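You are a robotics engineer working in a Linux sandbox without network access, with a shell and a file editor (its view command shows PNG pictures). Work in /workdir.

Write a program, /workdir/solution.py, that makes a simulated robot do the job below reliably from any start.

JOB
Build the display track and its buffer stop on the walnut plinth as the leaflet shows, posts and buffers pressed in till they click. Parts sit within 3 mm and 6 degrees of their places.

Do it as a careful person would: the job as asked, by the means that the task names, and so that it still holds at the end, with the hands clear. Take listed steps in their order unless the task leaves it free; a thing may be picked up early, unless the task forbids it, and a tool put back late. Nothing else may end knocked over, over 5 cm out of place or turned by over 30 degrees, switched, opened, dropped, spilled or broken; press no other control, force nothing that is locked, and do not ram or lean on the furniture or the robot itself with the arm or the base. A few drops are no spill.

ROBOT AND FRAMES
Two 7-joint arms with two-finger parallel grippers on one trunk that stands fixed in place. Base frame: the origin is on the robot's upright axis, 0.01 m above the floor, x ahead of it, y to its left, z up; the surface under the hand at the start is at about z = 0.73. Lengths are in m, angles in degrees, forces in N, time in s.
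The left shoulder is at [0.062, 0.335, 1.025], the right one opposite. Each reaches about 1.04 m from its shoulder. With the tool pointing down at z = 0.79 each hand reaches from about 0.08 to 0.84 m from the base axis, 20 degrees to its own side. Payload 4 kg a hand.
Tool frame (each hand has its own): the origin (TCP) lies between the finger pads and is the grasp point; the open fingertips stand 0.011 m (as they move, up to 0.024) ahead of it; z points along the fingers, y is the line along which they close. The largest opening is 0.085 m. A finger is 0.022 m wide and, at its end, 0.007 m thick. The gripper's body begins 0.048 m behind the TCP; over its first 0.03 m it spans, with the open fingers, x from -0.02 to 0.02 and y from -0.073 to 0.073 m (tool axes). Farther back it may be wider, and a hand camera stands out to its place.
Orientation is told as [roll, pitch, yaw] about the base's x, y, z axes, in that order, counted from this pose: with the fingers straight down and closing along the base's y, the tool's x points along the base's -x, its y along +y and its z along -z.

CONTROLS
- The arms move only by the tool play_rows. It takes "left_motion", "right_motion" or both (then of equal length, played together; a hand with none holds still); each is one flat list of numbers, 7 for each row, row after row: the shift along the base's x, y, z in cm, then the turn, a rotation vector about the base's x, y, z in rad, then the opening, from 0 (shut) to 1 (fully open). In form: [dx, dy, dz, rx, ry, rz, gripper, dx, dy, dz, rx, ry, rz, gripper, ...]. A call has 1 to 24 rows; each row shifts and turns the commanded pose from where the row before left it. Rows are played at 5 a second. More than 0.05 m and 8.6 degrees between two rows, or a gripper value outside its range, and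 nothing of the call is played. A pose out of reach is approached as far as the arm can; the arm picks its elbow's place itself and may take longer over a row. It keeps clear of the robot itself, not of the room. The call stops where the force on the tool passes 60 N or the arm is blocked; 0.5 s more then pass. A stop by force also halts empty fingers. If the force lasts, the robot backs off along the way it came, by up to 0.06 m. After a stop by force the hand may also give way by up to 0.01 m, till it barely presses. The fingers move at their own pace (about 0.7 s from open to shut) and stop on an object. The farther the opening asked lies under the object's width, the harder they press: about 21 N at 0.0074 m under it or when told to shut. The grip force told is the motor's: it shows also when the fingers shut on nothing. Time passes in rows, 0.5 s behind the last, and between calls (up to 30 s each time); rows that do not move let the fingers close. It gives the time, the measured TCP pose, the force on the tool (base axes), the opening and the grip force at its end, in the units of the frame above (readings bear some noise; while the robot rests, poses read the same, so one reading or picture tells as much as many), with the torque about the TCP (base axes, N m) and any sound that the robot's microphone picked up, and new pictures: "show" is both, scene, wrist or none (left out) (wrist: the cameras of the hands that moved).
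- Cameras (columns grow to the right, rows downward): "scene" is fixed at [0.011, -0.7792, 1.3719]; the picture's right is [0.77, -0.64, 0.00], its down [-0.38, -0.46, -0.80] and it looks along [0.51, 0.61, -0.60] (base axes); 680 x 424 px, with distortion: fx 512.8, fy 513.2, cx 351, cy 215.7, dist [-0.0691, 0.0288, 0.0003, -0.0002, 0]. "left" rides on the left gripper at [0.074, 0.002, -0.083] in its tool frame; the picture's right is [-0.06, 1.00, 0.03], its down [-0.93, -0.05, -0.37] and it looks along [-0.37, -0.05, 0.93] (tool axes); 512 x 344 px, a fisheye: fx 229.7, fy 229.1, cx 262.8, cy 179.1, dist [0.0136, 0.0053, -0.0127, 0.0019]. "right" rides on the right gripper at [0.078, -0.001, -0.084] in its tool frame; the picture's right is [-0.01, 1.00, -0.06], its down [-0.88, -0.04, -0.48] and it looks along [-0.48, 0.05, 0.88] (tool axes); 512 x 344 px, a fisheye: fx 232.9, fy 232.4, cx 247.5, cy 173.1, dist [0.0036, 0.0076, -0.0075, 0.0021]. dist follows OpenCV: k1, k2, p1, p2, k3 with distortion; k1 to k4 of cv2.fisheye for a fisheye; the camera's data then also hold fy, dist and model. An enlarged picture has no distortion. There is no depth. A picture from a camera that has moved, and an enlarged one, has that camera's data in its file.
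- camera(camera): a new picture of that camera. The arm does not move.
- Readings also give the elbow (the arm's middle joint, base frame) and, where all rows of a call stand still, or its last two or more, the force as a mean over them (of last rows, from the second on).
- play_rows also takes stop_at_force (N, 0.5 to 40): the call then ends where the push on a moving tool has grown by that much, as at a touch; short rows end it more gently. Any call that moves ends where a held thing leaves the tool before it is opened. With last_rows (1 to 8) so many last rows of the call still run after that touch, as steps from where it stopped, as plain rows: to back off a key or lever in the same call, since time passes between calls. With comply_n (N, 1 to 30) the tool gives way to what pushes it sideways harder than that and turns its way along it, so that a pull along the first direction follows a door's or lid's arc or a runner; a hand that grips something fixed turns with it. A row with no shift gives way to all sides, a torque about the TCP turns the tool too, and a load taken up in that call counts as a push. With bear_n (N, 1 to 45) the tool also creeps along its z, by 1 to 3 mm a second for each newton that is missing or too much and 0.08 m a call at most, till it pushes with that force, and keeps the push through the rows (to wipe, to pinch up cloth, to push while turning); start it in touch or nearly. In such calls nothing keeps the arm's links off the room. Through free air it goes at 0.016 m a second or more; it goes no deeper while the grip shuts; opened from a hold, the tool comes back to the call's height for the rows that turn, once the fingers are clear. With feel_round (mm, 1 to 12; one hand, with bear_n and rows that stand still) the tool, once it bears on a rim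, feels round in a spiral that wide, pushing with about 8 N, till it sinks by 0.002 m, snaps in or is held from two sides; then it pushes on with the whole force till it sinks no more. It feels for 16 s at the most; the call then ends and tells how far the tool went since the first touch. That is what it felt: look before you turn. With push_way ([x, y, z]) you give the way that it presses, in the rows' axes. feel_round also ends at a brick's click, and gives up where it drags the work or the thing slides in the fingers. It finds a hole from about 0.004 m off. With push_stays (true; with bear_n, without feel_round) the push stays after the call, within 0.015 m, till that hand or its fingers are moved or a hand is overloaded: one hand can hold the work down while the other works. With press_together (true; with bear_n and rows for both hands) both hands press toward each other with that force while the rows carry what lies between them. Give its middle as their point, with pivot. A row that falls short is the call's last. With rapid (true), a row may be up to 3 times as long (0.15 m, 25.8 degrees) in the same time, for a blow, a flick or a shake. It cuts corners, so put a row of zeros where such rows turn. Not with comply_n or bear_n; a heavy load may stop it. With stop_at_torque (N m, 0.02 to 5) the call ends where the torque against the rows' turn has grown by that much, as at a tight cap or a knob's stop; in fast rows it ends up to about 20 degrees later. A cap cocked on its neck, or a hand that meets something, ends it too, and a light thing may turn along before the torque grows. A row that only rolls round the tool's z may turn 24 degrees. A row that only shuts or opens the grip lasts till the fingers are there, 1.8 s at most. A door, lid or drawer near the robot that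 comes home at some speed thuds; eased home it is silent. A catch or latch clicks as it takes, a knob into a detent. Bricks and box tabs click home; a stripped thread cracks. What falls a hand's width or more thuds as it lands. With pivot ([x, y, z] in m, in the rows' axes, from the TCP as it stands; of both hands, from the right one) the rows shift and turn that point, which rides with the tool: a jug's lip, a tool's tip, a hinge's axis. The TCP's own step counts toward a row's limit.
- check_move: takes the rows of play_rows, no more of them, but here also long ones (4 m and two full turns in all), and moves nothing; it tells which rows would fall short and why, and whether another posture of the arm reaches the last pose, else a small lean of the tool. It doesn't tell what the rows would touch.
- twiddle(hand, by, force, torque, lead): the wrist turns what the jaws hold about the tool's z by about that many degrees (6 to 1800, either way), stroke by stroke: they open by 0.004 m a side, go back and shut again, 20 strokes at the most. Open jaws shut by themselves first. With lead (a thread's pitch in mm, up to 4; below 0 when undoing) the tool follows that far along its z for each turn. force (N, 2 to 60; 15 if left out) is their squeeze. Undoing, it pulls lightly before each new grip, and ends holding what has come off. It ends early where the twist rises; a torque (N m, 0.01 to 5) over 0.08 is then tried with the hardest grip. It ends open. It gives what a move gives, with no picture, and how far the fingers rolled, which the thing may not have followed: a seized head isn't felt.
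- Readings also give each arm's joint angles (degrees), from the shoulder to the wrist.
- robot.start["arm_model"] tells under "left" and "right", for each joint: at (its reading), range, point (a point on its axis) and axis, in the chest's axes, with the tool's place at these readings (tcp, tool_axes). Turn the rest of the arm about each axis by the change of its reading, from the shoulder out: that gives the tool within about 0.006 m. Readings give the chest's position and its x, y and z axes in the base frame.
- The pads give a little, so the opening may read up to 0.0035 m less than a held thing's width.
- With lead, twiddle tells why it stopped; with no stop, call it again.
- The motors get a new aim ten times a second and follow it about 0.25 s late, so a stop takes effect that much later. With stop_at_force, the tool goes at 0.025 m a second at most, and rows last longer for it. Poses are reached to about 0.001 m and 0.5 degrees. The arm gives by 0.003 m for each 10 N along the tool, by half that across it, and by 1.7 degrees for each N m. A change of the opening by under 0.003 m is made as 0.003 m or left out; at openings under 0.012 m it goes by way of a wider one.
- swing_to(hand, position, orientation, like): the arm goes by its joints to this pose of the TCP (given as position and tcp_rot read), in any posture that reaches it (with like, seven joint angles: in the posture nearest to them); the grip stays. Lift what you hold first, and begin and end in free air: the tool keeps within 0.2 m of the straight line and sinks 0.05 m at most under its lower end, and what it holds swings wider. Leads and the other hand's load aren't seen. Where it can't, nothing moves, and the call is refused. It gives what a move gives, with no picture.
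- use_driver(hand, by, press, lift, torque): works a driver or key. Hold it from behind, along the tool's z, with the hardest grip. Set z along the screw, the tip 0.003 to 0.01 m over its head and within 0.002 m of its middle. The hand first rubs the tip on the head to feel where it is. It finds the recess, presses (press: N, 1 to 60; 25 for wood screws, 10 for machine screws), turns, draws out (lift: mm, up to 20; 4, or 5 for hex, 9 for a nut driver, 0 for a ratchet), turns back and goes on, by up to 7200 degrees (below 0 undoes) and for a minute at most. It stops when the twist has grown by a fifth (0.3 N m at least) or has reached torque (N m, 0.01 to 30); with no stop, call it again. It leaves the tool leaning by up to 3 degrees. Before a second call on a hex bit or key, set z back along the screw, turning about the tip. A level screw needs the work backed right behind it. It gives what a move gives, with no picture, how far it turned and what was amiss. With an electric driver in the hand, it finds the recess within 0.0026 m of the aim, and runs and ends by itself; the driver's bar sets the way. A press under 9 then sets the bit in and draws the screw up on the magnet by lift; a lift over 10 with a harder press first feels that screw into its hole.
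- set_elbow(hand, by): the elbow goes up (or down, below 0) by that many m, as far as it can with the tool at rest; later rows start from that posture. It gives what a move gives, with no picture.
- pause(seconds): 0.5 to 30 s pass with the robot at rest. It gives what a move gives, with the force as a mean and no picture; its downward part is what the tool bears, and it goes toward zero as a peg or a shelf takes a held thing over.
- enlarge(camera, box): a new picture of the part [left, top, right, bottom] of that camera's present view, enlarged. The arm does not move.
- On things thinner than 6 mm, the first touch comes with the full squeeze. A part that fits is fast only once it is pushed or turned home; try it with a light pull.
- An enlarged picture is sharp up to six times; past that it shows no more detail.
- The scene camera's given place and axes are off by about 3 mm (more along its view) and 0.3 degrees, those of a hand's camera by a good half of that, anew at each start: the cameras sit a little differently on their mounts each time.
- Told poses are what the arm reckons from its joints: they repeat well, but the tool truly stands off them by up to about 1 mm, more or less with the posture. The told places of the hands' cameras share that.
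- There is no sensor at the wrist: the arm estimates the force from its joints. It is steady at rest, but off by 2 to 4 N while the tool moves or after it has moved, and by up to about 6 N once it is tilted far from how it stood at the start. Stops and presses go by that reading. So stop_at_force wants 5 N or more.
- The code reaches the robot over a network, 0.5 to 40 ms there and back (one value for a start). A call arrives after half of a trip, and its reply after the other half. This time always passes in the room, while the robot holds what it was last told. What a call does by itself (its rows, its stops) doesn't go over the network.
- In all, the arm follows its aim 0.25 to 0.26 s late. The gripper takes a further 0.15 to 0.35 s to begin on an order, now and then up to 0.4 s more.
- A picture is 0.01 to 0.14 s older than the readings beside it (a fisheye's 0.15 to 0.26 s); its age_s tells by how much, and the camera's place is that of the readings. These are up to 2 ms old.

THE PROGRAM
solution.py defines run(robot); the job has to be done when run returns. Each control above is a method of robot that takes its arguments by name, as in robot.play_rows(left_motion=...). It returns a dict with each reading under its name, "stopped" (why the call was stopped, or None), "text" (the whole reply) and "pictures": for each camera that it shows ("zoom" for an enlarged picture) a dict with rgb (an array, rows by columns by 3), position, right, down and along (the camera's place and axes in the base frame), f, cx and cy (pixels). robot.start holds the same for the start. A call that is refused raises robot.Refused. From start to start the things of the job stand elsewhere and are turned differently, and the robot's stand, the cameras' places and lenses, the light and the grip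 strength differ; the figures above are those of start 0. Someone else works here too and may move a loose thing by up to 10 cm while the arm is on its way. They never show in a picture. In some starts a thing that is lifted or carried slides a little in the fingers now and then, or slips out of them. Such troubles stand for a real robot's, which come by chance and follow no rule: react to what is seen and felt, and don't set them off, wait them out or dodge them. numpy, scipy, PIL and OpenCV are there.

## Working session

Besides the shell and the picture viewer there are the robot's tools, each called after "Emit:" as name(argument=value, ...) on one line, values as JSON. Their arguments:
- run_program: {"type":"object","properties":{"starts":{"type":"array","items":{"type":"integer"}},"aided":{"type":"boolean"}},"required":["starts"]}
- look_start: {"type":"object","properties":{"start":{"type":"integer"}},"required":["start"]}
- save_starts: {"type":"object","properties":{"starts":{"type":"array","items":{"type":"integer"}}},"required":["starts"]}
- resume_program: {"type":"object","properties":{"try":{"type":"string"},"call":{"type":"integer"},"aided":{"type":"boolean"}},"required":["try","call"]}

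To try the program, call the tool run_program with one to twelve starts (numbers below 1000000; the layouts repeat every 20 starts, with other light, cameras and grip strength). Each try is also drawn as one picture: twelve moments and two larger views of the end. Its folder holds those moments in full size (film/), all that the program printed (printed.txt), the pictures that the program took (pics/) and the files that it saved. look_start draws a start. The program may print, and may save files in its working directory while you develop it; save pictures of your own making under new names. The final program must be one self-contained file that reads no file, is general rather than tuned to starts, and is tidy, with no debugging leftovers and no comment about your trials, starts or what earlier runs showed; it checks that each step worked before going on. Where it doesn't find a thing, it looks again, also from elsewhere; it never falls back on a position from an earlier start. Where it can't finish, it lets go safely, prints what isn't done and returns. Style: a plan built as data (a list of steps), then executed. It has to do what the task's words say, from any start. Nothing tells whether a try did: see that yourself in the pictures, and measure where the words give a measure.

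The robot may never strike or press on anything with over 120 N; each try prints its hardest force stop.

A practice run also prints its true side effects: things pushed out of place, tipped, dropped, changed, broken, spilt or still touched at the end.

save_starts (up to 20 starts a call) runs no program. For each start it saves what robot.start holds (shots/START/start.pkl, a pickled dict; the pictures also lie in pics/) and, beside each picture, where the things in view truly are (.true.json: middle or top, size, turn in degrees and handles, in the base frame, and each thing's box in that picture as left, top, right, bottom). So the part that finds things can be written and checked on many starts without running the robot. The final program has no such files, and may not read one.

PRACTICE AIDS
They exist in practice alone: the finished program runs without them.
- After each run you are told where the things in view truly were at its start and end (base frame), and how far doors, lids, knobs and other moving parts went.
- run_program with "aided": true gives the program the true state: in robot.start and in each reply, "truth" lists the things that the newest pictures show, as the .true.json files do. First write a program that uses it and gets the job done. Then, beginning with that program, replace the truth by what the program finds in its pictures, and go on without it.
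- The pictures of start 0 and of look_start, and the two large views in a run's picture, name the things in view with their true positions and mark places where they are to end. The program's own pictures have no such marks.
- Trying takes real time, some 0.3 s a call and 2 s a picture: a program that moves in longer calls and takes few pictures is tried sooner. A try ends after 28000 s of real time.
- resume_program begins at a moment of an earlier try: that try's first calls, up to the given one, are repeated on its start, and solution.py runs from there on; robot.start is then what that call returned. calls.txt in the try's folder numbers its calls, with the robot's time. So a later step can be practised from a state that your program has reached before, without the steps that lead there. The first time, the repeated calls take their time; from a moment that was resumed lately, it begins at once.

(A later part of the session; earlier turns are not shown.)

```bash
cd /workdir && cat src/70_builder.py
```

```text
# --------------------------------------------------------------------------
# Handling parts
# --------------------------------------------------------------------------

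def refit(thing, views, doubts, others=(), axes=np.eye(3)):
    """The thing, expected about there, fitted with ever wider doubts until it sits well on its edges; or None."""
    best, bar = None, FAIR_FIT
    for doubt in doubts:
        seen, score = fit(thing, views, doubt, others, axes)
        if score > bar:
            best, bar = seen, score
        if bar > SURE_FIT + 0.08:
            break
        bar += 0.05
    return best


class Handler(Scout):
    """Picks parts up, passes them from hand to hand and sets them down."""

    def close_on(self, arm, tool, width):
        """Reaches to the pose from its stand-off and shuts the jaws on something of that width."""
        opening = arm.jaws
        arm.move(backed(tool, 30 * MM), rest=1)
        arm.nudge(tool, stop_at_force=8, rest=0)
        if apart(arm.pose, tool)[0] < 3 * MM:
            arm.set_jaws(0)
            if abs(arm.width - width) < 3.5 * MM:
                return
        arm.snags.append(tool)
        self.let_go(arm, opening)
        raise Setback("the fingers did not get hold of the part")

    def let_go(self, arm, opening):
        arm.load = None
        arm.set_jaws(opening)
        arm.move(backed(arm.aim), stride=12 * MM)

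    def pick(self, part, hold):
        """Lifts the part; tells whether it did, or only found it shifted."""
        arm = hold.arm
        self.park(self.other(arm))
        arm.set_jaws(hold.opening)
        self.travel(arm, backed(hold.tool(part.pose)))
        view = arm.look(around(part.corners, 8 * MM))
        seen = refit(part, [view], [spread(np.array([2, 2, 1]), 1.5), spread(5, 6)], self.bench.things(but=part))
        if seen is None:
            self.bench.lose(part)
            return False
        shift, degrees = apart(part.pose, seen.pose)
        part.pose = seen.pose
        if shift > 4 * MM or degrees > 6:
            return False
        self.close_on(arm, hold.tool(part.pose), hold.grasp.width)
        self.bench.loose.remove(part)
        arm.load = part.at(inverse(arm.pose) @ part.pose @ hold.spin)
        arm.move(shifted(arm.aim, 12 * MM * Z), shifted(arm.aim, STAND_OFF * Z), stride=10 * MM, rest=0)
        return True

    def see_load(self, arm, view=None):
        """Measures how the load sits between the pads."""
        view = view or arm.look(around(arm.carried(arm.pose)[0].corners, 8 * MM))
        pose, doubt = arm.pose, spread if KINDS[arm.load.kind].round else sliding
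        part = refit(arm.carried(pose)[0], [view], [doubt(1, 2), doubt(4, 5), doubt(6, 15)],
                     self.bench.things(), pose[:3, [2, 0, 1]])
        if part is None:
            arm.play([np.zeros(6)])
            raise Setback(f"the {arm.load.kind} sits askew in the fingers")
        arm.load = part.at(inverse(pose) @ part.pose)

    def hand_over(self, transfer):
        giver, taker, grasp = transfer.pick.arm, transfer.put.arm, transfer.put.grasp
        taker.set_jaws(grasp.width + 16 * MM)
        self.travel(giver, transfer.meeting @ inverse(giver.load.pose))
        self.travel(taker, backed(transfer.meeting @ grasp.tool))
        self.see_load(giver)
        part = giver.carried(giver.pose)[0]
        part = refit(part, [taker.look(part.corners)], [spread(1.5, 1.5)], giver.body(giver.pose, giver.width)) or part
        self.close_on(taker, part.pose @ grasp.tool, grasp.width)
        taker.load = part.at(inverse(taker.pose) @ part.pose)
        self.let_go(giver, giver.width + 12 * MM)
        self.park(giver)

    def set_down(self, arm, pose):
        """Lowers the load to about that pose, until it touches the table, and lets go."""
        tool = pose @ inverse(arm.load.pose)
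        self.travel(arm, shifted(tool, STAND_OFF * Z))
        arm.nudge(shifted(tool, -10 * MM * Z), stride=3 * MM, stop_at_force=6, rest=0)
        self.bench.lose(arm.carried(arm.pose)[0])
        self.let_go(arm, arm.width + 14 * MM)

    def unload(self, arm):
        """Sets the load down at a free spot, whichever way up it is held."""
        part, room, options = arm.carried(arm.pose)[0], self.bench.room(), []
        for (rank, spot), yaw in itertools.product(enumerate(self.bench.free_spots(part)), range(-150, 181, 30)):
            shift = spot - np.r_[part.middle[:2], part.corners[:, 2].min()]
            tool = shifted(turned(arm.pose, Z, yaw, part.middle), shift)
            if room.gap(arm, shifted(tool, 8 * MM * Z), arm.width + 14 * MM, arm.load) > 2 * MM:
                options.append((20 * rank + 0.1 * abs(yaw) + strain(arm, [tool, backed(tool)]), tool @ arm.load.pose))
        self.park(self.other(arm))
        self.set_down(arm, *cheapest(options, f"there is no room for the {part.kind}"))

    def poke(self, arms, point):
        """Brings the shut fingertips of one of the arms to just above a point; gives that arm."""
        arm, tool = plan_poke(arms, self.bench.room() if arms[1:] else self.room_for(arms[0]), point)
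        if arms[1:]:
            self.park(self.other(arm))
        arm.set_jaws(0)
        self.travel(arm, shifted(tool, 25 * MM * Z))
        arm.nudge(shifted(tool, 4 * MM * Z), rest=1)
        return arm

    def drag(self, part):
        """Slides a part that the jaws cannot get round into the open, with the fingertips on its top."""
        shift = plan_drag(self.bench, part)
        skin = apply(part.pose, part.shape.skin(2 * MM))
        top = skin[np.argmax(skin[:, 2] - 0.5 * np.linalg.norm((skin - part.middle - 4 * MM * unit(shift))[:, :2], axis=1))]
        arm = self.poke(self.arms, top)
        arm.move(shifted(arm.aim, -10 * MM * Z), stride=1.5 * MM, stop_at_force=5, rest=0)
        arm.move(shifted(arm.aim, -1.5 * MM * Z), shifted(arm.aim, shift - 1.5 * MM * Z), stride=4 * MM, stop_at_force=18)
        arm.move(shifted(arm.aim, STAND_OFF * Z))
        self.bench.lose(part)

    def fetch(self, kind, seat):
        """Gets a part into a hand, held so that it can go into the seat; gives that hold."""
        bench = self.bench
        for _ in range(6):
            parts = self.find_parts(kind)
            strays = [part for part in parts if bench.plinth.distance(part.corners - 15 * MM * Z).min() < 0]
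            parts = strays[:1] or parts
            transfer = (TransferPlanner(bench, self.arms, parts, seat, EASY_LEAN).best()
                        or TransferPlanner(bench, self.arms, parts, seat, STEEP_LEAN).best())
            plan_note(transfer, parts, seat)
            if transfer is None:
                self.drag(parts[0])
            elif self.pick(transfer.part, transfer.pick):
                if transfer.meeting is not None:
                    self.hand_over(transfer)
                if transfer.stopover is None:
                    return transfer.put
                self.see_load(transfer.put.arm)
                self.set_down(transfer.put.arm, transfer.stopover @ transfer.put.spin)
        raise Setback(f"no {kind} could be taken the right way")

    def free_hands(self):
        """Brings both hands up and empties them."""
        for arm in self.arms:
            with suppress(Setback):
                arm.play([np.zeros(6)])
            if arm.dropped:
                self.bench.lose(arm.dropped)
                arm.dropped = None
                arm.set_jaws(arm.width + 12 * MM)
            if self.room_for(arm).gap(arm, arm.pose, arm.width, arm.load) < 15 * MM:
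                arm.move(shifted(arm.aim, STAND_OFF * Z), stride=10 * MM)
        for arm in self.arms:
            if arm.load:
                self.unload(arm)


# --------------------------------------------------------------------------
# Building
# --------------------------------------------------------------------------

TRIES = 6
TOLERANCE = 2.3 * MM
WIGGLES = (0, 1.3 * MM, 2.4 * MM)


class Insertion:
    """An arm's load on its way into a step's seat. Lengths count along that way, short of the seat."""

    def __init__(self, bench, step, hold):
        self.bench, self.step, self.arm, self.spin = bench, step, hold.arm, hold.spin
        self.depth = step.depth * MM * bench.scale

    @property
    def way(self):
        return self.bench.way(self.step)

    @property
    def short(self):
        return step_between(self.arm.pose, self.tool(0))[:3] @ self.way

    def tool(self, short):
        return shifted(self.bench.seat(self.step) @ self.spin @ inverse(self.arm.load.pose), -short * self.way)

    def line_up(self):
        for short in self.depth + np.array([4, 2]) * MM:
            self.arm.nudge(self.tool(short), self.bench.seated(self.step, short).place, rest=1)
            note("lined", short * 1000, step_between(self.tool(0) @ self.arm.load.pose, self.arm.pose @ self.arm.load.pose) * 1000)

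    def go_to(self, short, stride, **options):
        self.arm.move(shifted(self.arm.aim, (self.short - short) * self.way), stride=stride, rest=0, **options)
        note("missing", self.short * 1000)

    def wiggle(self, radius, lean):
        """Leans that far along the way and spirals across it, so that the load finds its seat.

        A part that is half in already is only moved from side to side.
        """
        way, sideways, roundness = self.way, self.bench.plinth.pose[:3, 1], self.short > self.depth / 2
        base, centre = shifted(self.arm.aim, lean * way), self.arm.carried(self.arm.pose)[0].place
        poses = []
        for share in np.linspace(0, 1, 23):
            offset = np.cos(17 * share) * sideways + roundness * np.sin(17 * share) * np.cross(way, sideways)
            twist = 0.4 * roundness * radius / MM * np.sin(10 * share)
            poses.append(shifted(turned(base, way, twist, centre), radius * np.sqrt(share) * offset))
        if radius:
            self.arm.move(*poses, base, rest=0)


class Builder(Handler):
    """Does the leaflet's steps."""

    def clicked(self):
        return any(arm.clicks for arm in self.arms)

    def watch(self, arm, step):
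        """Measures the load, if any, and the work round the step's seat in one picture."""
        bench = self.bench
        seated = bench.seated(step)
        corners = np.vstack([thing.corners for thing in (seated, *arm.carried(arm.pose))])
        view = arm.look(np.vstack([around(corners, 12 * MM), around(seated.place, (42 if step.into else 65) * MM)]))
        if arm.load:
            self.see_load(arm, view)
        screens = bench.loose + (arm.carried(arm.pose) or [seated, bench.part(step.name)])
        work = refit(bench.work(but=step.name), [view], [sliding(2, 0.7), sliding(6, 2)], screens)
        if work:
            bench.plinth.pose = work.pose
        host = step.into and refit(bench.part(step.into.name), [view], [spread(0.7, 0.7) if work else spread(2.5, 2)],
                                   screens + bench.parts(but=step.into.name))
        if host:
            bench.mount(step.into.name, host)
        elif not work:
            raise Setback("the plinth is no longer where it was")
        return view

    def lower(self, insertion):
        """Lowers the load into its seat, firmly if it has to click; tells whether it went in."""
        clicks, firm = insertion.step.clicks, float(np.clip(0.45 * insertion.arm.grip, 10, 20))
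        for radius in WIGGLES:
            insertion.wiggle(radius, 2 * MM)
            insertion.go_to(-4 * MM, 2 * MM, stop_at_force=7)
            if clicks and not self.clicked():
                insertion.go_to(-(2 + 0.3 * firm) * MM, 2 * MM, stop_at_force=firm)
            if self.clicked() or insertion.short < (insertion.depth - 2 * MM if clicks else 1.5 * MM):
                return True
        return False

    def slide_in(self, insertion):
        """Sticks a buffer's peg into the beam, far enough to stay by itself; tells whether it went in.

        The plinth is left free to give way, for a firm push would tip the posts.
        """
        for radius in WIGGLES:
            insertion.wiggle(radius, MM)
            insertion.go_to(insertion.depth - 4 * MM, MM, stop_at_force=6)
            with suppress(Setback):
                self.watch(insertion.arm, insertion.step)
            note("missing", insertion.arm.load and insertion.short * 1000)
            if not insertion.arm.load or insertion.short < insertion.depth - 0.7 * MM + radius / 4:
                return True
        return False

    def insert(self, step, hold):
        """Brings the load into its seat and lets go."""
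        arm, insertion = hold.arm, Insertion(self.bench, step, hold)
        enter = self.slide_in if step.way is X else self.lower
        self.travel(arm, shifted(insertion.tool(insertion.depth + 7 * MM), 18 * MM * Z))
        self.watch(arm, step)
        for hand in self.arms:
            hand.clicks = 0
        for _ in range(4):
            arm.move(insertion.tool(insertion.depth + 7 * MM), stride=10 * MM)
            self.watch(arm, step)
            insertion.line_up()
            if enter(insertion):
                self.bench.mount(step.name, self.bench.seated(step))
                return self.let_go(arm, hold.opening)
            insertion.go_to(insertion.depth + 3 * MM, 5 * MM)
        raise Setback(f"the {step.kind} does not go into its seat")

    def press(self, step, force):
        """Presses a post home with the shut fingertips."""
        top = BEAM_OVER_POST if BEAM.name in self.bench.built else POST_TOP
        arm = self.poke(self.arms, apply(self.bench.part(step.name).pose, top * self.bench.scale))
        arm.move(shifted(arm.aim, -28 * MM * Z), stride=2 * MM, stop_at_force=force, rest=0)
        arm.move(shifted(arm.aim, 30 * MM * Z))

    def squeeze(self, step):
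        """Presses a buffer home by shutting the jaws on its head and the back of the beam."""
        bench = self.bench
        endwise = [grasp for grasp in grasps(step.kind, bench.scale) if abs(grasp.tool[2, 1]) > 0.9]
        arm, hold = cheapest([(hold.cost + 50 * apart(arm.pose, bench.seat(step))[0], arm, hold) for arm in self.arms for hold in
                              holds(arm, bench.room(), bench.seat(step), endwise, (26,), step.kind, EASY_LEAN).values()],
                             "no hand can reach the buffer")
        self.park(self.other(arm))
        arm.set_jaws(hold.opening)
        self.travel(arm, backed(hold.tool(bench.seat(step))))
        self.watch(arm, step)
        tool = shifted(hold.tool(bench.seat(step)), MM * bench.way(step))
        arm.move(backed(tool, 25 * MM), rest=1)
        if arm.nudge(tool, stop_at_force=8, rest=0):
            arm.set_jaws(0)
        self.let_go(arm, hold.opening)

    def check(self, step):
        """Looks at the step's part, from more sides if in doubt; gives how far it has yet to be pressed.

        A part that is not in its seat counts as loose again.
        """
        bench, views = self.bench, []
        arm = min(self.arms, key=lambda arm: apart(arm.pose, bench.seat(step))[0])
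        near = apart(arm.pose, bench.seat(step))[0] < 0.16 and not step.slides
        for line in [None] * bool(near) + list(SIGHT_LINES[[0, 4]]):
            try:
                if line is not None:
                    arm = self.go_look(bench.seat(step)[:3, 3], 0.85 * line)
                views.append(self.watch(arm, step))
            except Setback:
                continue
            others = [bench.plinth, *bench.loose, *bench.parts(but=step.name)]
            part, score = best_fit(fit(bench.seated(step, short * MM), views, spread(*doubt), others)
                                   for short in (range(0, 9, 2) if step.clicks and not self.clicked() else [0])
                                   for doubt in ((1, 1), (3, 3))[:len(views) + step.slides])
            gaps = bench.seated(step).corners - part.corners
            short = np.mean(gaps @ bench.way(step)) * step.clicks
            off = np.linalg.norm(gaps - short * bench.way(step), axis=1).max()
            note("seen", step.name, ps(inverse(bench.seat(step)) @ part.pose), f"short {short * 1000:.1f} off {off * 1000:.1f}")
            if score > FAIR_FIT and off < TOLERANCE + abs(short) / 3:
                slide = apply(inverse(bench.seat(step)), part.place) * X * step.slides
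                bench.mount(step.name, part.at(bench.seated(step, short * (not self.clicked())).pose @ frame(slide)))
                return short
        if not views:
            raise Setback("the plinth is no longer where it was")
        del bench.built[step.name]
        bench.lose(part)
        if score > FAIR_FIT:
            bench.loose.append(part)
        raise Setback(f"the {step.kind} is not in its seat")

    def attempt(self, step):
        if step.name not in self.bench.built:
            self.insert(step, self.fetch(step.kind, self.bench.seat(step)))
        short = self.check(step)
        for hard in (False, True):
            if step.clicks and not self.clicked():
                if step.way is X:
                    self.squeeze(step)
                else:
                    self.press(step, force=40 if hard else 25)
                short = self.check(step)
        if not self.clicked() and short > 0.8 * MM:
            raise Setback(f"the {step.kind} has not clicked home")
        if step.strains:
            self.press(step.strains, force=20)

    def complete(self, step):
        """Works at a step until it is seen to be done."""
        for retry in range(TRIES):
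            try:
                if retry:
                    self.free_hands()
                    self.find_work()
                return self.attempt(step)
            except Setback as setback:
                print(f"{step.name}: {setback}")
        raise Setback(f"{step.name} failed {TRIES} times")

    def retire(self):
        """Lets go of everything safely and takes both hands away from the work."""
        if self.bench:
            with suppress(Setback):
                self.free_hands()
            for arm in self.arms:
                with suppress(Setback):
                    self.park(arm)


def run(robot):
    builder, to_do = Builder(robot), list(PLAN)
    try:
        builder.survey()
        while to_do:
            builder.complete(to_do[0])
            del to_do[0]
    except Setback as setback:
        print(f"Stopped: {setback}. Not done: {', '.join(step.name for step in to_do)}.")
    builder.retire()
```

```bash
cd /workdir && cat src/20_vision.py src/30_arm.py src/40_bench.py
```

```text
# --------------------------------------------------------------------------
# Vision: pictures, and fitting shapes to the edges in them
# --------------------------------------------------------------------------

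@dataclass(eq=False)
class Thing:
    kind: str
    shape: Shape
    pose: np.ndarray

    @property
    def place(self):
        return self.pose[:3, 3]

    @property
    def corners(self):
        return apply(self.pose, self.shape.corners)

    @property
    def middle(self):
        corners = self.shape.corners
        return apply(self.pose, (corners.min(axis=0) + corners.max(axis=0)) / 2)

    def at(self, pose):
        return Thing(self.kind, self.shape, pose)

    def distance(self, points):
        return self.shape.distance(apply(inverse(self.pose), points))

    def hides(self, points, eye, swell):
        back = inverse(self.pose)
        return self.shape.hides(apply(back, points), apply(back, eye), swell)


class Group:
    """Things that move as one, standing in for a shape."""

    def __init__(self, things):
        self.things = things
        self.corners = np.vstack([thing.corners for thing in things])

    def edges(self, eye):
        points, tangents = [], []
        for thing in self.things:
            own_points, own_tangents = thing.shape.edges(apply(inverse(thing.pose), eye))
            points.append(apply(thing.pose, own_points))
            tangents.append(own_tangents @ thing.pose[:3, :3].T)
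        return np.vstack(points), np.vstack(tangents)

    def hides(self, points, eye, swell):
        return np.any([thing.hides(points, eye, swell) for thing in self.things], axis=0)


@dataclass(eq=False)
class Mount:
    """The correction to a hand camera's told pose, in the camera's own frame."""
    offset: np.ndarray = field(default_factory=frame)
    doubt: float = 4 * MM


class View:
    """One picture from a hand camera, with whatever rode on that hand at the time."""

    def __init__(self, picture, mount, riders):
        self.picture, self.mount, self.riders = picture, mount, riders
        axes = np.array([picture["right"], picture["down"], picture["along"]]).T
        self.told = frame(picture["position"], Rotation.from_matrix(axes).as_matrix())
        self.image = picture["rgb"].astype(np.float32)
        self.blurred = lru_cache(maxsize=6)(partial(cv2.GaussianBlur, self.image, (0, 0)))

    @property
    def pose(self):
        return self.told @ self.mount.offset

    @property
    def eye(self):
        return self.pose[:3, 3]

    def project(self, points):
        return lens_project(self.picture, apply(inverse(self.pose), points))

    def frames(self, points, border=3):
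        height, width = self.image.shape[:2]
        pixels = self.project(points)
        ahead = unit(points - self.eye) @ self.pose[:3, 2] > 0.53
        return ahead & np.all((pixels > border) & (pixels < (width - 1 - border, height - 1 - border)), axis=-1)

    def shows(self, points, others=()):
        """Which points lie in the picture with nothing known in front of them."""
        seen = self.frames(points)
        for thing in (*self.riders, *others):
            if seen.any():
                seen[seen] = ~thing.hides(points[seen], self.eye, self.mount.doubt)
        return seen

    def sample(self, points, image=None):
        pixels = self.project(points).astype(np.float32)
        image = self.image if image is None else image
        return cv2.remap(image, pixels, None, cv2.INTER_LINEAR, borderMode=cv2.BORDER_REPLICATE)


def lens_project(lens, points):
    """Pixels of points given in the camera's frame."""
    flat, depth = points[..., :2], points[..., 2:]
    if lens.get("model") == "fisheye":
        off = np.arctan2(np.linalg.norm(flat, axis=-1, keepdims=True), depth)
        flat = unit(flat) * off * (1 + sum(k * off ** (2 * i + 2) for i, k in enumerate(lens["dist"])))
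    else:
        flat = flat / np.maximum(depth, 1e-3)
    return flat * (lens["f"], lens.get("fy", lens["f"])) + (lens["cx"], lens["cy"]) - 0.5


PEAKS = 6


@dataclass
class Probes:
    """Points on a thing's edges, each with the picture's edges found across it and its share in the vote."""
    points: np.ndarray
    normals: np.ndarray
    offsets: np.ndarray
    strengths: np.ndarray
    grain: np.ndarray
    shares: np.ndarray

    @staticmethod
    def joined(sets):
        return Probes(*(np.concatenate(column) for column in zip(*(vars(s).values() for s in sets))))

    def match(self, moved, blur):
        """For probes moved that far along their normals: each one's best edge and how well it is met."""
        misses = (self.offsets - np.float32(moved)[..., None]) / np.float32(np.maximum(blur, self.grain))[:, None]
        weights = self.strengths * np.exp(-0.5 * np.minimum(misses ** 2, 60))
        best = weights.argmax(axis=-1)
        return self.offsets[np.arange(len(self.offsets)), best], np.take_along_axis(weights, best[..., None], -1)[..., 0]


def probe(thing, view, reach, others=()):
    """Looks across each visible edge point of the thing, that far to either side, for edges."""
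    eye = apply(inverse(thing.pose), view.eye)
    points, tangents = thing.shape.edges(eye)
    keep = view.frames(apply(thing.pose, points))
    keep[keep] = ~thing.shape.hides(points[keep], eye, -0.12 * MM)
    points, tangents = apply(thing.pose, points[keep]), tangents[keep] @ thing.pose[:3, :3].T
    normals = np.cross(tangents, unit(points - view.eye))
    keep = view.shows(points, others) & (np.linalg.norm(normals, axis=1) > 0.3)
    points, tangents, normals = points[keep], tangents[keep], unit(normals[keep])
    if not len(points):
        return Probes(points, normals, np.zeros((0, PEAKS)), np.zeros((0, PEAKS)), np.zeros(0), np.zeros(0))
    pixel = np.median(np.linalg.norm(points - view.eye, axis=1)) / view.picture["f"]
    pace = max(0.7 * pixel, reach / 25)
    count = int(max(reach / pace, 4)) + 2
    across = points[:, None] + np.arange(-count, count + 1)[:, None] * pace * normals[:, None]
    image = view.blurred(round(0.5 + 0.4 * pace / pixel, 1))
    shades = np.mean([view.sample(across + k * pace * tangents[:, None], image) for k in (-2, 0, 2)], axis=0)
    shades = 100 * np.log(shades + 50)
    slope = np.linalg.norm(shades[:, 2:] - shades[:, :-2], axis=-1)
    before, here, after = slope[:, :-2], slope[:, 1:-1], slope[:, 2:]
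    peaks = np.where((here > before) & (here >= after), here, 0)
    fine = 0.5 * (after - before) / np.maximum(2 * here - before - after, 1e-6)
    where = (np.arange(2 - count, count - 1) + np.clip(fine, -0.5, 0.5)) * pace
    best = np.argsort(-peaks, axis=1)[:, :PEAKS]
    peaks, where = np.take_along_axis(peaks, best, 1), np.take_along_axis(where, best, 1)
    return Probes(points, normals, np.float32(where), peaks ** 2 / (peaks ** 2 + 6.0 ** 2),
                  np.full(len(points), 1.3 * pace), shares(points, tangents, normals, view.eye, 2.5 * pace))


def shares(points, tangents, normals, eye, width):
    """Edges that fall together in the picture share one vote."""
    near, far = np.nonzero(cdist(unit(points - eye), unit(points - eye)) < 0.02)
    gaps = points[far] - points[near]
    beside = (np.abs(np.sum(gaps * normals[near], axis=1)) < width) & (np.abs(np.sum(normals[far] * normals[near], axis=1)) > 0.95)
    same = beside & (np.linalg.norm(np.cross(gaps, tangents[near]), axis=1) < 0.6 * MM)
    return np.bincount(near, same) / np.bincount(near, beside)


def settle(probes, rates, doubt, blur, tries=1, pull=0.0):
    """Changes of the unknowns that lay the probes on edges: the best one, and up to two rivals.

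    rates tells how each unknown moves each probe, doubt how uncertain each unknown is,
    and pull where its expected value lies.
    """
    rates = rates * doubt
    pull = pull / doubt
    guesses = np.random.default_rng(0).uniform(-1.5, 1.5, (tries, len(doubt)))
    guesses[0] = 0
    for width in blur * np.array([1, 1, 0.7, 0.5, 0.35, 0.25, 0.15, 0]):
        offsets, weights = probes.match(guesses @ rates.T, width)
        weights = 0.2 * weights * probes.shares / np.maximum(width, probes.grain) ** 2
        weighted = weights[:, None, :] * rates.T
        guesses = np.linalg.solve(weighted @ rates + np.eye(len(doubt)),
                                  weighted @ offsets[..., None] + pull[:, None])[..., 0]
    merits = probes.match(guesses @ rates.T, 0)[1] @ probes.shares - 0.5 * ((guesses - pull) ** 2).sum(axis=1)
    kept = []
    for k in np.argsort(-merits):
        distinct = all(np.abs(rates @ (guesses[k] - other)).max() > blur / 2 for other in kept)
        if not kept or len(kept) < 3 and distinct and merits[k] > 0.88 * merits.max():
            kept.append(guesses[k])
    return np.array(kept) * doubt


def motion_rates(probes, centre):
    return np.hstack([probes.normals, np.cross(probes.points - centre, probes.normals)])


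def best_fit(options):
    return max(options, key=lambda option: option[1], default=(None, 0))


def best_few(options):
    return sorted(options, key=lambda option: -option[1])[:3]


def fit(thing, views, doubt, others=(), axes=np.eye(3)):
    """The thing moved onto its edges in the views, and a score from 0 to 1.

    doubt is the uncertainty of its pose, along and about the given axes. The score is made of the
    share of all edges found, and the share found of those that pin down its loosest motion.
    """
    radius = np.linalg.norm(thing.corners - thing.middle, axis=1).max()
    reach = 2 * np.hypot(doubt[:3].max(), radius * doubt[3:].max())
    basis = np.kron(np.eye(2), axes)

    def refine(thing, moved, spans):
        centre = thing.middle
        probes = Probes.joined([probe(thing, view, spans[0], others) for view in views])
        if len(probes.points) < 20:
            return thing, 0.0
        rates = motion_rates(probes, centre) @ basis
        steps = settle(probes, rates, doubt, spans[0] / 4, 60 if spans[0] == reach else 1, -moved)
        things = [thing.at(stepped(frame(centre), basis @ step) @ frame(-centre) @ thing.pose) for step in steps]
        if spans[1:]:
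            return best_fit(refine(thing, moved + step, spans[1:]) for thing, step in zip(things, steps))
        met = probes.match(rates @ steps[0], 0.3 * MM)[1] * probes.shares
        share = met.sum() / probes.shares.sum()
        rates = rates / np.repeat((1, radius), 3)
        weakest = eigvalsh(rates.T * met @ rates + 0.5 * share * np.eye(6), rates.T * probes.shares @ rates + 0.5 * np.eye(6))[0]
        things[0].dbg = share, weakest
        return things[0], (share + weakest) / 2 - 0.004 * np.sum(((moved + steps[0]) / doubt) ** 2)

    return refine(thing, np.zeros(6), (reach, reach / 3, min(reach / 4, 1.2 * MM)))


def calibrate(plinth, scale, views):
    """Corrects the cameras' mounts from views of the plinth; gives the plinth and the kit's scale."""
    mounts = list(dict.fromkeys(view.mount for view in views))
    doubt = np.r_[spread(20, 5), 0.05, np.tile(spread(4, 0.3), len(mounts))]
    for slack in (spread(5, 1), spread(2.5, 0.5), spread(1, 0.3)):
        normal, right, used = np.diag(doubt ** -2), np.zeros(len(doubt)), []
        for view in views:
            seen, score = fit(plinth, [view], slack)
            note("cal", round(score, 2))
            if score < 0.5:
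                continue
            probes = probe(seen, view, 1.2 * MM)
            offsets, weights = probes.match(np.zeros(len(probes.points)), 0.3 * MM)
            expected = apply(plinth.pose @ inverse(seen.pose), probes.points)
            camera = -motion_rates(probes, view.eye) @ np.kron(np.eye(2), view.pose[:3, :3])
            rates = np.column_stack([motion_rates(probes, plinth.place),
                                     np.sum((expected - plinth.place) * probes.normals, axis=1),
                                     *(camera * (mount is view.mount) for mount in mounts)])
            weighted = rates.T * weights * probes.shares / (1.3 * MM) ** 2
            normal += weighted @ rates
            right += weighted @ (offsets + np.sum((probes.points - expected) * probes.normals, axis=1))
            used.append(view.mount)
        change = np.linalg.solve(normal, right)
        scale *= 1 + change[6]
        plinth = Thing("plinth", plinth_shape(scale), stepped(plinth.pose, change))
        for mount, step in zip(mounts, change[7:].reshape(-1, 6)):
            mount.offset = mount.offset @ stepped(frame(), step)
    if min(used.count(mount) for mount in mounts) < 3:
        raise Setback("the plinth was not seen clearly enough")
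    for mount in mounts:
        mount.doubt = 0.7 * MM
    return plinth, scale


# --------------------------------------------------------------------------
# Arms
# --------------------------------------------------------------------------

FULL_OPENING = 85 * MM
ELBOWS = (-45, -65, -25, -5)
JOINT_SLACK = np.array([5, 5, 5, 9, 5, 4, 7])


class Linkage:
    """An arm's kinematics, for postures with the elbow up and somewhat outward."""

    def __init__(self, model, chest):
        axes, points = unit(np.array(model["axis"])), np.array(model["point"]) + chest
        self.limits = np.array(model["range"])
        self._set_joints(axes, points)
        links = self.links(-np.array(model["at"]))
        self._set_joints(np.einsum("jab,jb->ja", links[:, :3, :3], axes),
                         np.array([apply(link, point) for link, point in zip(links, points)]))
        self.tool = links[6] @ frame(np.array(model["tcp"]) + chest, np.array(model["tool_axes"]).T)
        self.shoulder = self.points[1]
        self.span = np.linalg.norm(self.points[5] - self.shoulder)

    def _set_joints(self, axes, points):
        self.axes, self.points = axes, points
        self.twists = np.zeros((7, 4, 4))
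        self.twists[:, :3, :3] = np.cross(np.eye(3), axes[:, None])
        self.twists[:, :3, 3] = np.cross(points, axes)

    def links(self, joints):
        """How far each link has moved from the straight arm."""
        radians = np.radians(joints)[..., None, None]
        links = np.eye(4) + np.sin(radians) * self.twists + (1 - np.cos(radians)) * (self.twists @ self.twists)
        for j in range(1, 7):
            links[..., j, :, :] = links[..., j - 1, :, :] @ links[..., j, :, :]
        return links

    def wrist(self, pose):
        return apply(pose @ inverse(self.tool), self.points[5])

    def stretch(self, pose):
        return np.linalg.norm(self.wrist(pose) - self.shoulder) / self.span

    def postures(self, pose):
        """The joint angles, well inside their ranges, that give the pose: none or a few sets."""
        if self.stretch(pose) > 0.995:
            return np.zeros((0, 7))
        wrist, free = self.wrist(pose), [0, 1, 3]
        swing = heading(wrist - self.shoulder) * np.sign(self.axes[0, 2])
        joints = np.array([[swing + 0.4 * elbow, 45, elbow, 80, 0, 0, 0] for elbow in ELBOWS], float)
        for _ in range(12):
            links = self.links(joints)
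            points = np.einsum("kjab,jb->kja", links[..., :3, :3], self.points) + links[..., :3, 3]
            miss = wrist - points[:, 5]
            if np.abs(miss).max() < 0.5 * MM:
                break
            axes = np.einsum("kjab,jb->kja", links[..., :3, :3], self.axes)
            rates = np.cross(axes, points[:, 5:6] - points)[:, free]
            change = np.linalg.solve(rates @ rates.transpose(0, 2, 1) + 1e-5 * np.eye(3), rates @ miss[..., None])
            joints[:, free] += np.clip(np.degrees(change[..., 0]), -25, 25)
        basis = np.array([np.cross(self.axes[5], self.axes[4]), self.axes[5], self.axes[4]])
        rest = basis @ links[:, 3, :3, :3].transpose(0, 2, 1) @ pose[:3, :3] @ self.tool[:3, :3].T @ basis.T
        joints[:, 4:] = Rotation.from_matrix(rest).as_euler("ZYZ", degrees=True)
        joints[:, 6] *= np.sign(self.axes[4] @ self.axes[6])
        inside = (joints > self.limits[:, 0] + JOINT_SLACK) & (joints < self.limits[:, 1] - JOINT_SLACK)
        return joints[inside.all(axis=1) & (np.linalg.norm(miss, axis=1) < 2 * MM)]


class Arm:
    """One arm with its gripper and camera."""

    def __init__(self, robot, hand):
        self.robot, self.hand = robot, hand
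        self.side = 1 if hand == "left" else -1
        self.linkage = Linkage(robot.start["arm_model"][hand], np.array(robot.start["chest position"]))
        self.reading = robot.start
        self.aim = self.pose
        self.jaws = min(self.width, FULL_OPENING)
        self.mount = Mount()
        self.lens = robot.start["pictures"][hand]
        self.camera = inverse(self.pose) @ View(self.lens, self.mount, []).told
        self.wrist_shape = wrist_shape(self.camera[:3, 3])
        self.load = None
        self.dropped = None
        self.steady = True
        self.clicks = 0
        self.snags = []

    @property
    def pose(self):
        tilt = Rotation.from_euler("xyz", self.reading[self.hand + "_tcp_rot"], degrees=True)
        return frame(self.reading[self.hand + "_position"], tilt.as_matrix()) @ FINGERS_DOWN

    @property
    def width(self):
        return self.reading[self.hand + "_gripper_width"]

    @property
    def grip(self):
        return self.reading[self.hand + "_grip_force"]

    @property
    def joints(self):
        return np.array(self.reading[self.hand + "_joint angles"])

    def fingers(self, pose, opening):
        return Thing("fingers", finger_shape(max(0, round(opening / MM))), pose)

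    def body(self, pose, opening):
        return [self.fingers(pose, opening), Thing("wrist", self.wrist_shape, pose)]

    def carried(self, pose):
        """The load, which is kept in the tool frame, as it stands with the tool at that pose."""
        return [self.load.at(pose @ self.load.pose)] if self.load else []

    def _rows(self, steps):
        return {self.hand + "_motion": [float(value) for step in steps
                                        for value in (*step[:3] * 100, *step[3:], self.jaws / FULL_OPENING)]}

    def call(self, control, **arguments):
        try:
            reply = getattr(self.robot, control)(**arguments)
        except self.robot.Refused as refusal:
            raise Setback(f"{control} was refused: {refusal}") from refusal
        self.clicks += any(sound in reply["text"].partition("heard:")[2] for sound in ("snap", "click"))
        return reply

    def play(self, steps, **options):
        """Plays the steps; tells whether they all ran."""
        for first in range(0, len(steps), 24):
            batch = steps[first:first + 24]
            self.reading = self.call("play_rows", **self._rows(batch), **options)
            stopped = self.reading["stopped"]
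            self.steady = not (np.any(batch[-2:]) or stopped)
            for step in batch:
                self.aim = self.pose if stopped else stepped(self.aim, step)
            if self.load and (self.width < 3 * MM or "left the tool" in (stopped or "")):
                self.dropped, self.load = self.carried(self.pose)[0], None
                raise Setback(f"the {self.dropped.kind} slipped out of the fingers")
            distance, degrees = apart(self.pose, self.aim)
            if stopped or distance > 15 * MM or degrees > 6:
                self.aim = self.pose
                return False
        return True

    def steps_through(self, poses, stride, twist=8.0):
        steps = []
        for start, end in zip([self.aim, *poses], poses):
            length, degrees = apart(start, end)
            count = int(max(length / stride, degrees / twist)) + 1
            steps += [step_between(start, end) / count] * count
        return steps

    def move(self, *poses, stride=35 * MM, rest=2, **options):
        return self.play(self.steps_through(poses, stride) + [np.zeros(6)] * rest, **options)

    def nudge(self, goal, about=None, **options):
        """Makes up what the readings say is missing to a near goal, for a point that rides with the tool.

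        A small lean is left alone: the wrist would stick and throw the tool off sideways.
        """
        about = goal[:3, 3] if about is None else about
        spin = step_between(self.pose, goal)[3:]
        if angle(self.pose[:3, 2], goal[:3, 2]) < 0.8:
            spin = (spin @ goal[:3, 2]) * goal[:3, 2]
        reached = stepped(self.pose, np.r_[0, 0, 0, spin])
        shift = about - apply(reached @ inverse(goal), about)
        return self.move(stepped(self.aim, np.r_[shift, spin]), **options)

    def can_follow(self, poses):
        poses = thinned(poses, 24)
        steps = [step_between(a, b) for a, b in zip([self.aim, *poses], poses)]
        return "fall short" not in self.call("check_move", **self._rows(steps))["text"]

    def set_jaws(self, opening):
        opening = float(np.clip(opening, 0, FULL_OPENING))
        if opening != self.jaws:
            self.jaws = opening
            self.play([np.zeros(6)] * (4 + int(abs(opening - self.width) / (25 * MM))))

    def swing(self, pose):
        """Goes to the pose by the joints, into a posture with the elbow up and out."""
        like = {"like": joints.tolist() for joints in self.linkage.postures(pose)[:1]}
        tilt = Rotation.from_matrix((pose @ FINGERS_DOWN)[:3, :3]).as_euler("xyz", degrees=True)
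        self.reading = self.call("swing_to", hand=self.hand, position=pose[:3, 3].tolist(), orientation=tilt.tolist(), **like)
        self.aim, self.steady = self.pose if self.reading["stopped"] else pose, False

    def pixels(self, points):
        return lens_project(self.lens, apply(inverse(self.pose @ self.camera @ self.mount.offset), points))

    def look(self, points=None):
        """A picture from this hand once it is at rest: the whole view, or enlarged round the points."""
        if not self.steady:
            self.play([np.zeros(6)] * 2)
        if points is None:
            picture = self.call("camera", camera=self.hand)["pictures"][self.hand]
        else:
            pixels, size = self.pixels(points), np.array(self.lens["rgb"].shape[1::-1])
            low, high = pixels.min(axis=0), pixels.max(axis=0)
            pad = np.maximum(8, (np.array([88, 40]) - (high - low)) / 2)
            rim = np.array([0.13 * size[0], 0])
            box = np.r_[np.clip(low - pad, rim, size - rim - 40), np.clip(high + pad, rim + 40, size - rim)]
            picture = self.call("enlarge", camera=self.hand, box=[int(edge) for edge in box])["pictures"]["zoom"]
        return View(picture, self.mount, [self.fingers(self.pose, self.width)])


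# --------------------------------------------------------------------------
# The bench: what is known to stand where
# --------------------------------------------------------------------------

SLAB = Shape().block((0, 2000), (-1500, 1500), (-1000, 0))


class Bench:
    """The plinth with what is built on it, the loose parts, and everything that must be left alone."""

    def __init__(self, plinth, scale):
        self.plinth, self.scale = plinth, scale
        self.height = plinth.place[2] - 20 * MM * scale
        self.upright = plinth.pose[:3, 2]
        self.shapes = {name: kind.shape(scale) for name, kind in KINDS.items()}
        self.table = None
        self.fixtures = {}
        self.loose = []
        self.built = {}
        self.last_seen = {}

    def sized(self, drawn):
        return frame(drawn[:3, 3] * self.scale * MM, drawn[:3, :3])

    def add(self, thing):
        """Notes a thing, unless something else is known to be in its place."""
        core = apply(thing.pose, thing.shape.core())
        if np.mean(np.min([other.distance(core) for other in self.things()], axis=0) < 0) > 0.15:
            return
        if KINDS[thing.kind].pinches:
            self.loose.append(thing)
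        else:
            self.fixtures[thing.kind] = thing

    def lose(self, part):
        """Notes that a part is no longer where it was thought to be, but probably near there."""
        self.loose = [other for other in self.loose if other is not part]
        self.last_seen[part.kind] = np.r_[part.middle[:2], self.height]

    def missing(self):
        """How many things of each kind are not accounted for."""
        return Counter([step.kind for step in PLAN] + ["holder", "rest"]) - Counter(t.kind for t in self.things())

    def slots(self, kind):
        """Things of that kind as they would stand in their stand."""
        stand, poses = SLOTS.get(kind, (None, []))
        return [Thing(kind, self.shapes[kind], self.fixtures[stand].pose @ self.sized(pose))
                for pose in poses if stand in self.fixtures]

    def seat(self, step):
        """Where the step's part belongs, given where the plinth or the part that takes it stands."""
        seat = self.plinth.pose @ self.sized(step.seat)
        if step.into:
            seat = self.part(step.into.name).pose @ inverse(self.seat(step.into)) @ seat
        return seat

    def way(self, step):
        return self.seat(step)[:3, :3] @ step.seat[:3, :3].T @ step.way

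    def seated(self, step, short=0.0):
        """The step's part as it stands in its seat, or that far short of it."""
        return Thing(step.kind, self.shapes[step.kind], shifted(self.seat(step), -short * self.way(step)))

    def part(self, name):
        return self.built[name].at(self.plinth.pose @ self.built[name].pose)

    def parts(self, but=None):
        return [self.part(name) for name in self.built if name != but]

    def mount(self, name, part):
        self.built[name] = part.at(inverse(self.plinth.pose) @ part.pose)

    def work(self, but=None):
        """The plinth and what is built on it as one thing, standing flat on the table."""
        up = self.plinth.pose[:3, 2]
        pose = turned(self.plinth.pose, np.cross(up, self.upright), angle(up, self.upright))
        pose[2, 3] = self.height + 20 * MM * self.scale
        parts = [part for name, part in self.built.items() if name != but]
        return Thing("work", Group([self.plinth.at(frame()), *parts]), pose)

    def things(self, but=None):
        things = [self.plinth, *self.parts(), *self.fixtures.values(), *self.loose]
        return [thing for thing in things if thing is not but]

    def spot(self, depth, aside):
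        """The place on the table that far from its front and that far to the left of the plinth's middle."""
        middle = apply(inverse(self.table.pose), self.plinth.place)[1]
        return apply(self.table.pose, np.array([depth, middle + aside, 0]))

    def free_spots(self, part):
        """A few places with room for the part, well away from the table's edges; the best first."""
        spots = np.array([self.spot(x, y) for x in np.arange(0.08, 0.36, 0.02) for y in np.arange(-0.36, 0.35, 0.02)])
        gaps = [thing.distance(spots + 5 * MM * Z) for thing in self.things(but=part)]
        gaps = np.min(gaps + [-self.table.distance(spots - 0.1 * Z)], axis=0) - KINDS[part.kind].length * MM / 2
        merits = np.minimum(gaps, 45 * MM) - 0.15 * np.linalg.norm(spots[:, :2] - (0.45, 0), axis=1)
        chosen = []
        for spot in spots[np.argsort(-merits)]:
            if all(np.linalg.norm(spot - other) > 0.12 for other in chosen):
                chosen.append(spot)
        return chosen[:4]

    def room(self, but=None, extra=()):
        """Everything a hand has to keep off, with a wall right behind the table."""
        wall = Thing("wall", SLAB, self.table.pose @ frame((TABLE.corners[:, 0].max() + 20 * MM, 0.5, 1)))
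        table = Thing("table", SLAB, frame((0, 0, self.height)))
        return Room([table, wall, *self.things(but), *extra])


class Room:
    """Things to keep clear of."""
    PLENTY = 20 * MM

    def __init__(self, things):
        self.things = things
        self.low = np.array([thing.corners.min(axis=0) for thing in things])
        self.high = np.array([thing.corners.max(axis=0) for thing in things])

    def gap_to(self, points, most=PLENTY, least=0):
        """The points' clearance; it is exact only between least and most."""
        near = np.all((points.min(axis=0) < self.high + most) & (points.max(axis=0) > self.low - most), axis=1)
        for k in np.flatnonzero(near):
            close = points[points[:, 2] < self.high[k, 2] + most]
            close = close[np.all((close > self.low[k] - most) & (close < self.high[k] + most), axis=1)]
            if len(close):
                most = min(most, self.things[k].distance(close).min())
            if most < least:
                break
        return most

    def gap(self, arm, pose, opening, load=None):
        """The clearance of the arm and its load with the tool at that pose, up to PLENTY."""
        fingers, wrist = arm.body(pose, opening)
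        gap = self.gap_to(apply(pose, fingers.shape.skin(4 * MM)))
        if gap > 0:
            gap = min(gap, self.gap_to(apply(pose, wrist.shape.skin(10 * MM)), 24 * MM) - 4 * MM)
        if gap > 0:
            forearm = np.linspace(arm.linkage.wrist(pose), arm.linkage.shoulder, 15)
            gap = min(gap, self.gap_to(forearm, 70 * MM) - 50 * MM)
        if gap > 0 and load:
            gap = self.gap_to(apply(pose @ load.pose, load.shape.skin(4 * MM)), gap)
        return gap
```

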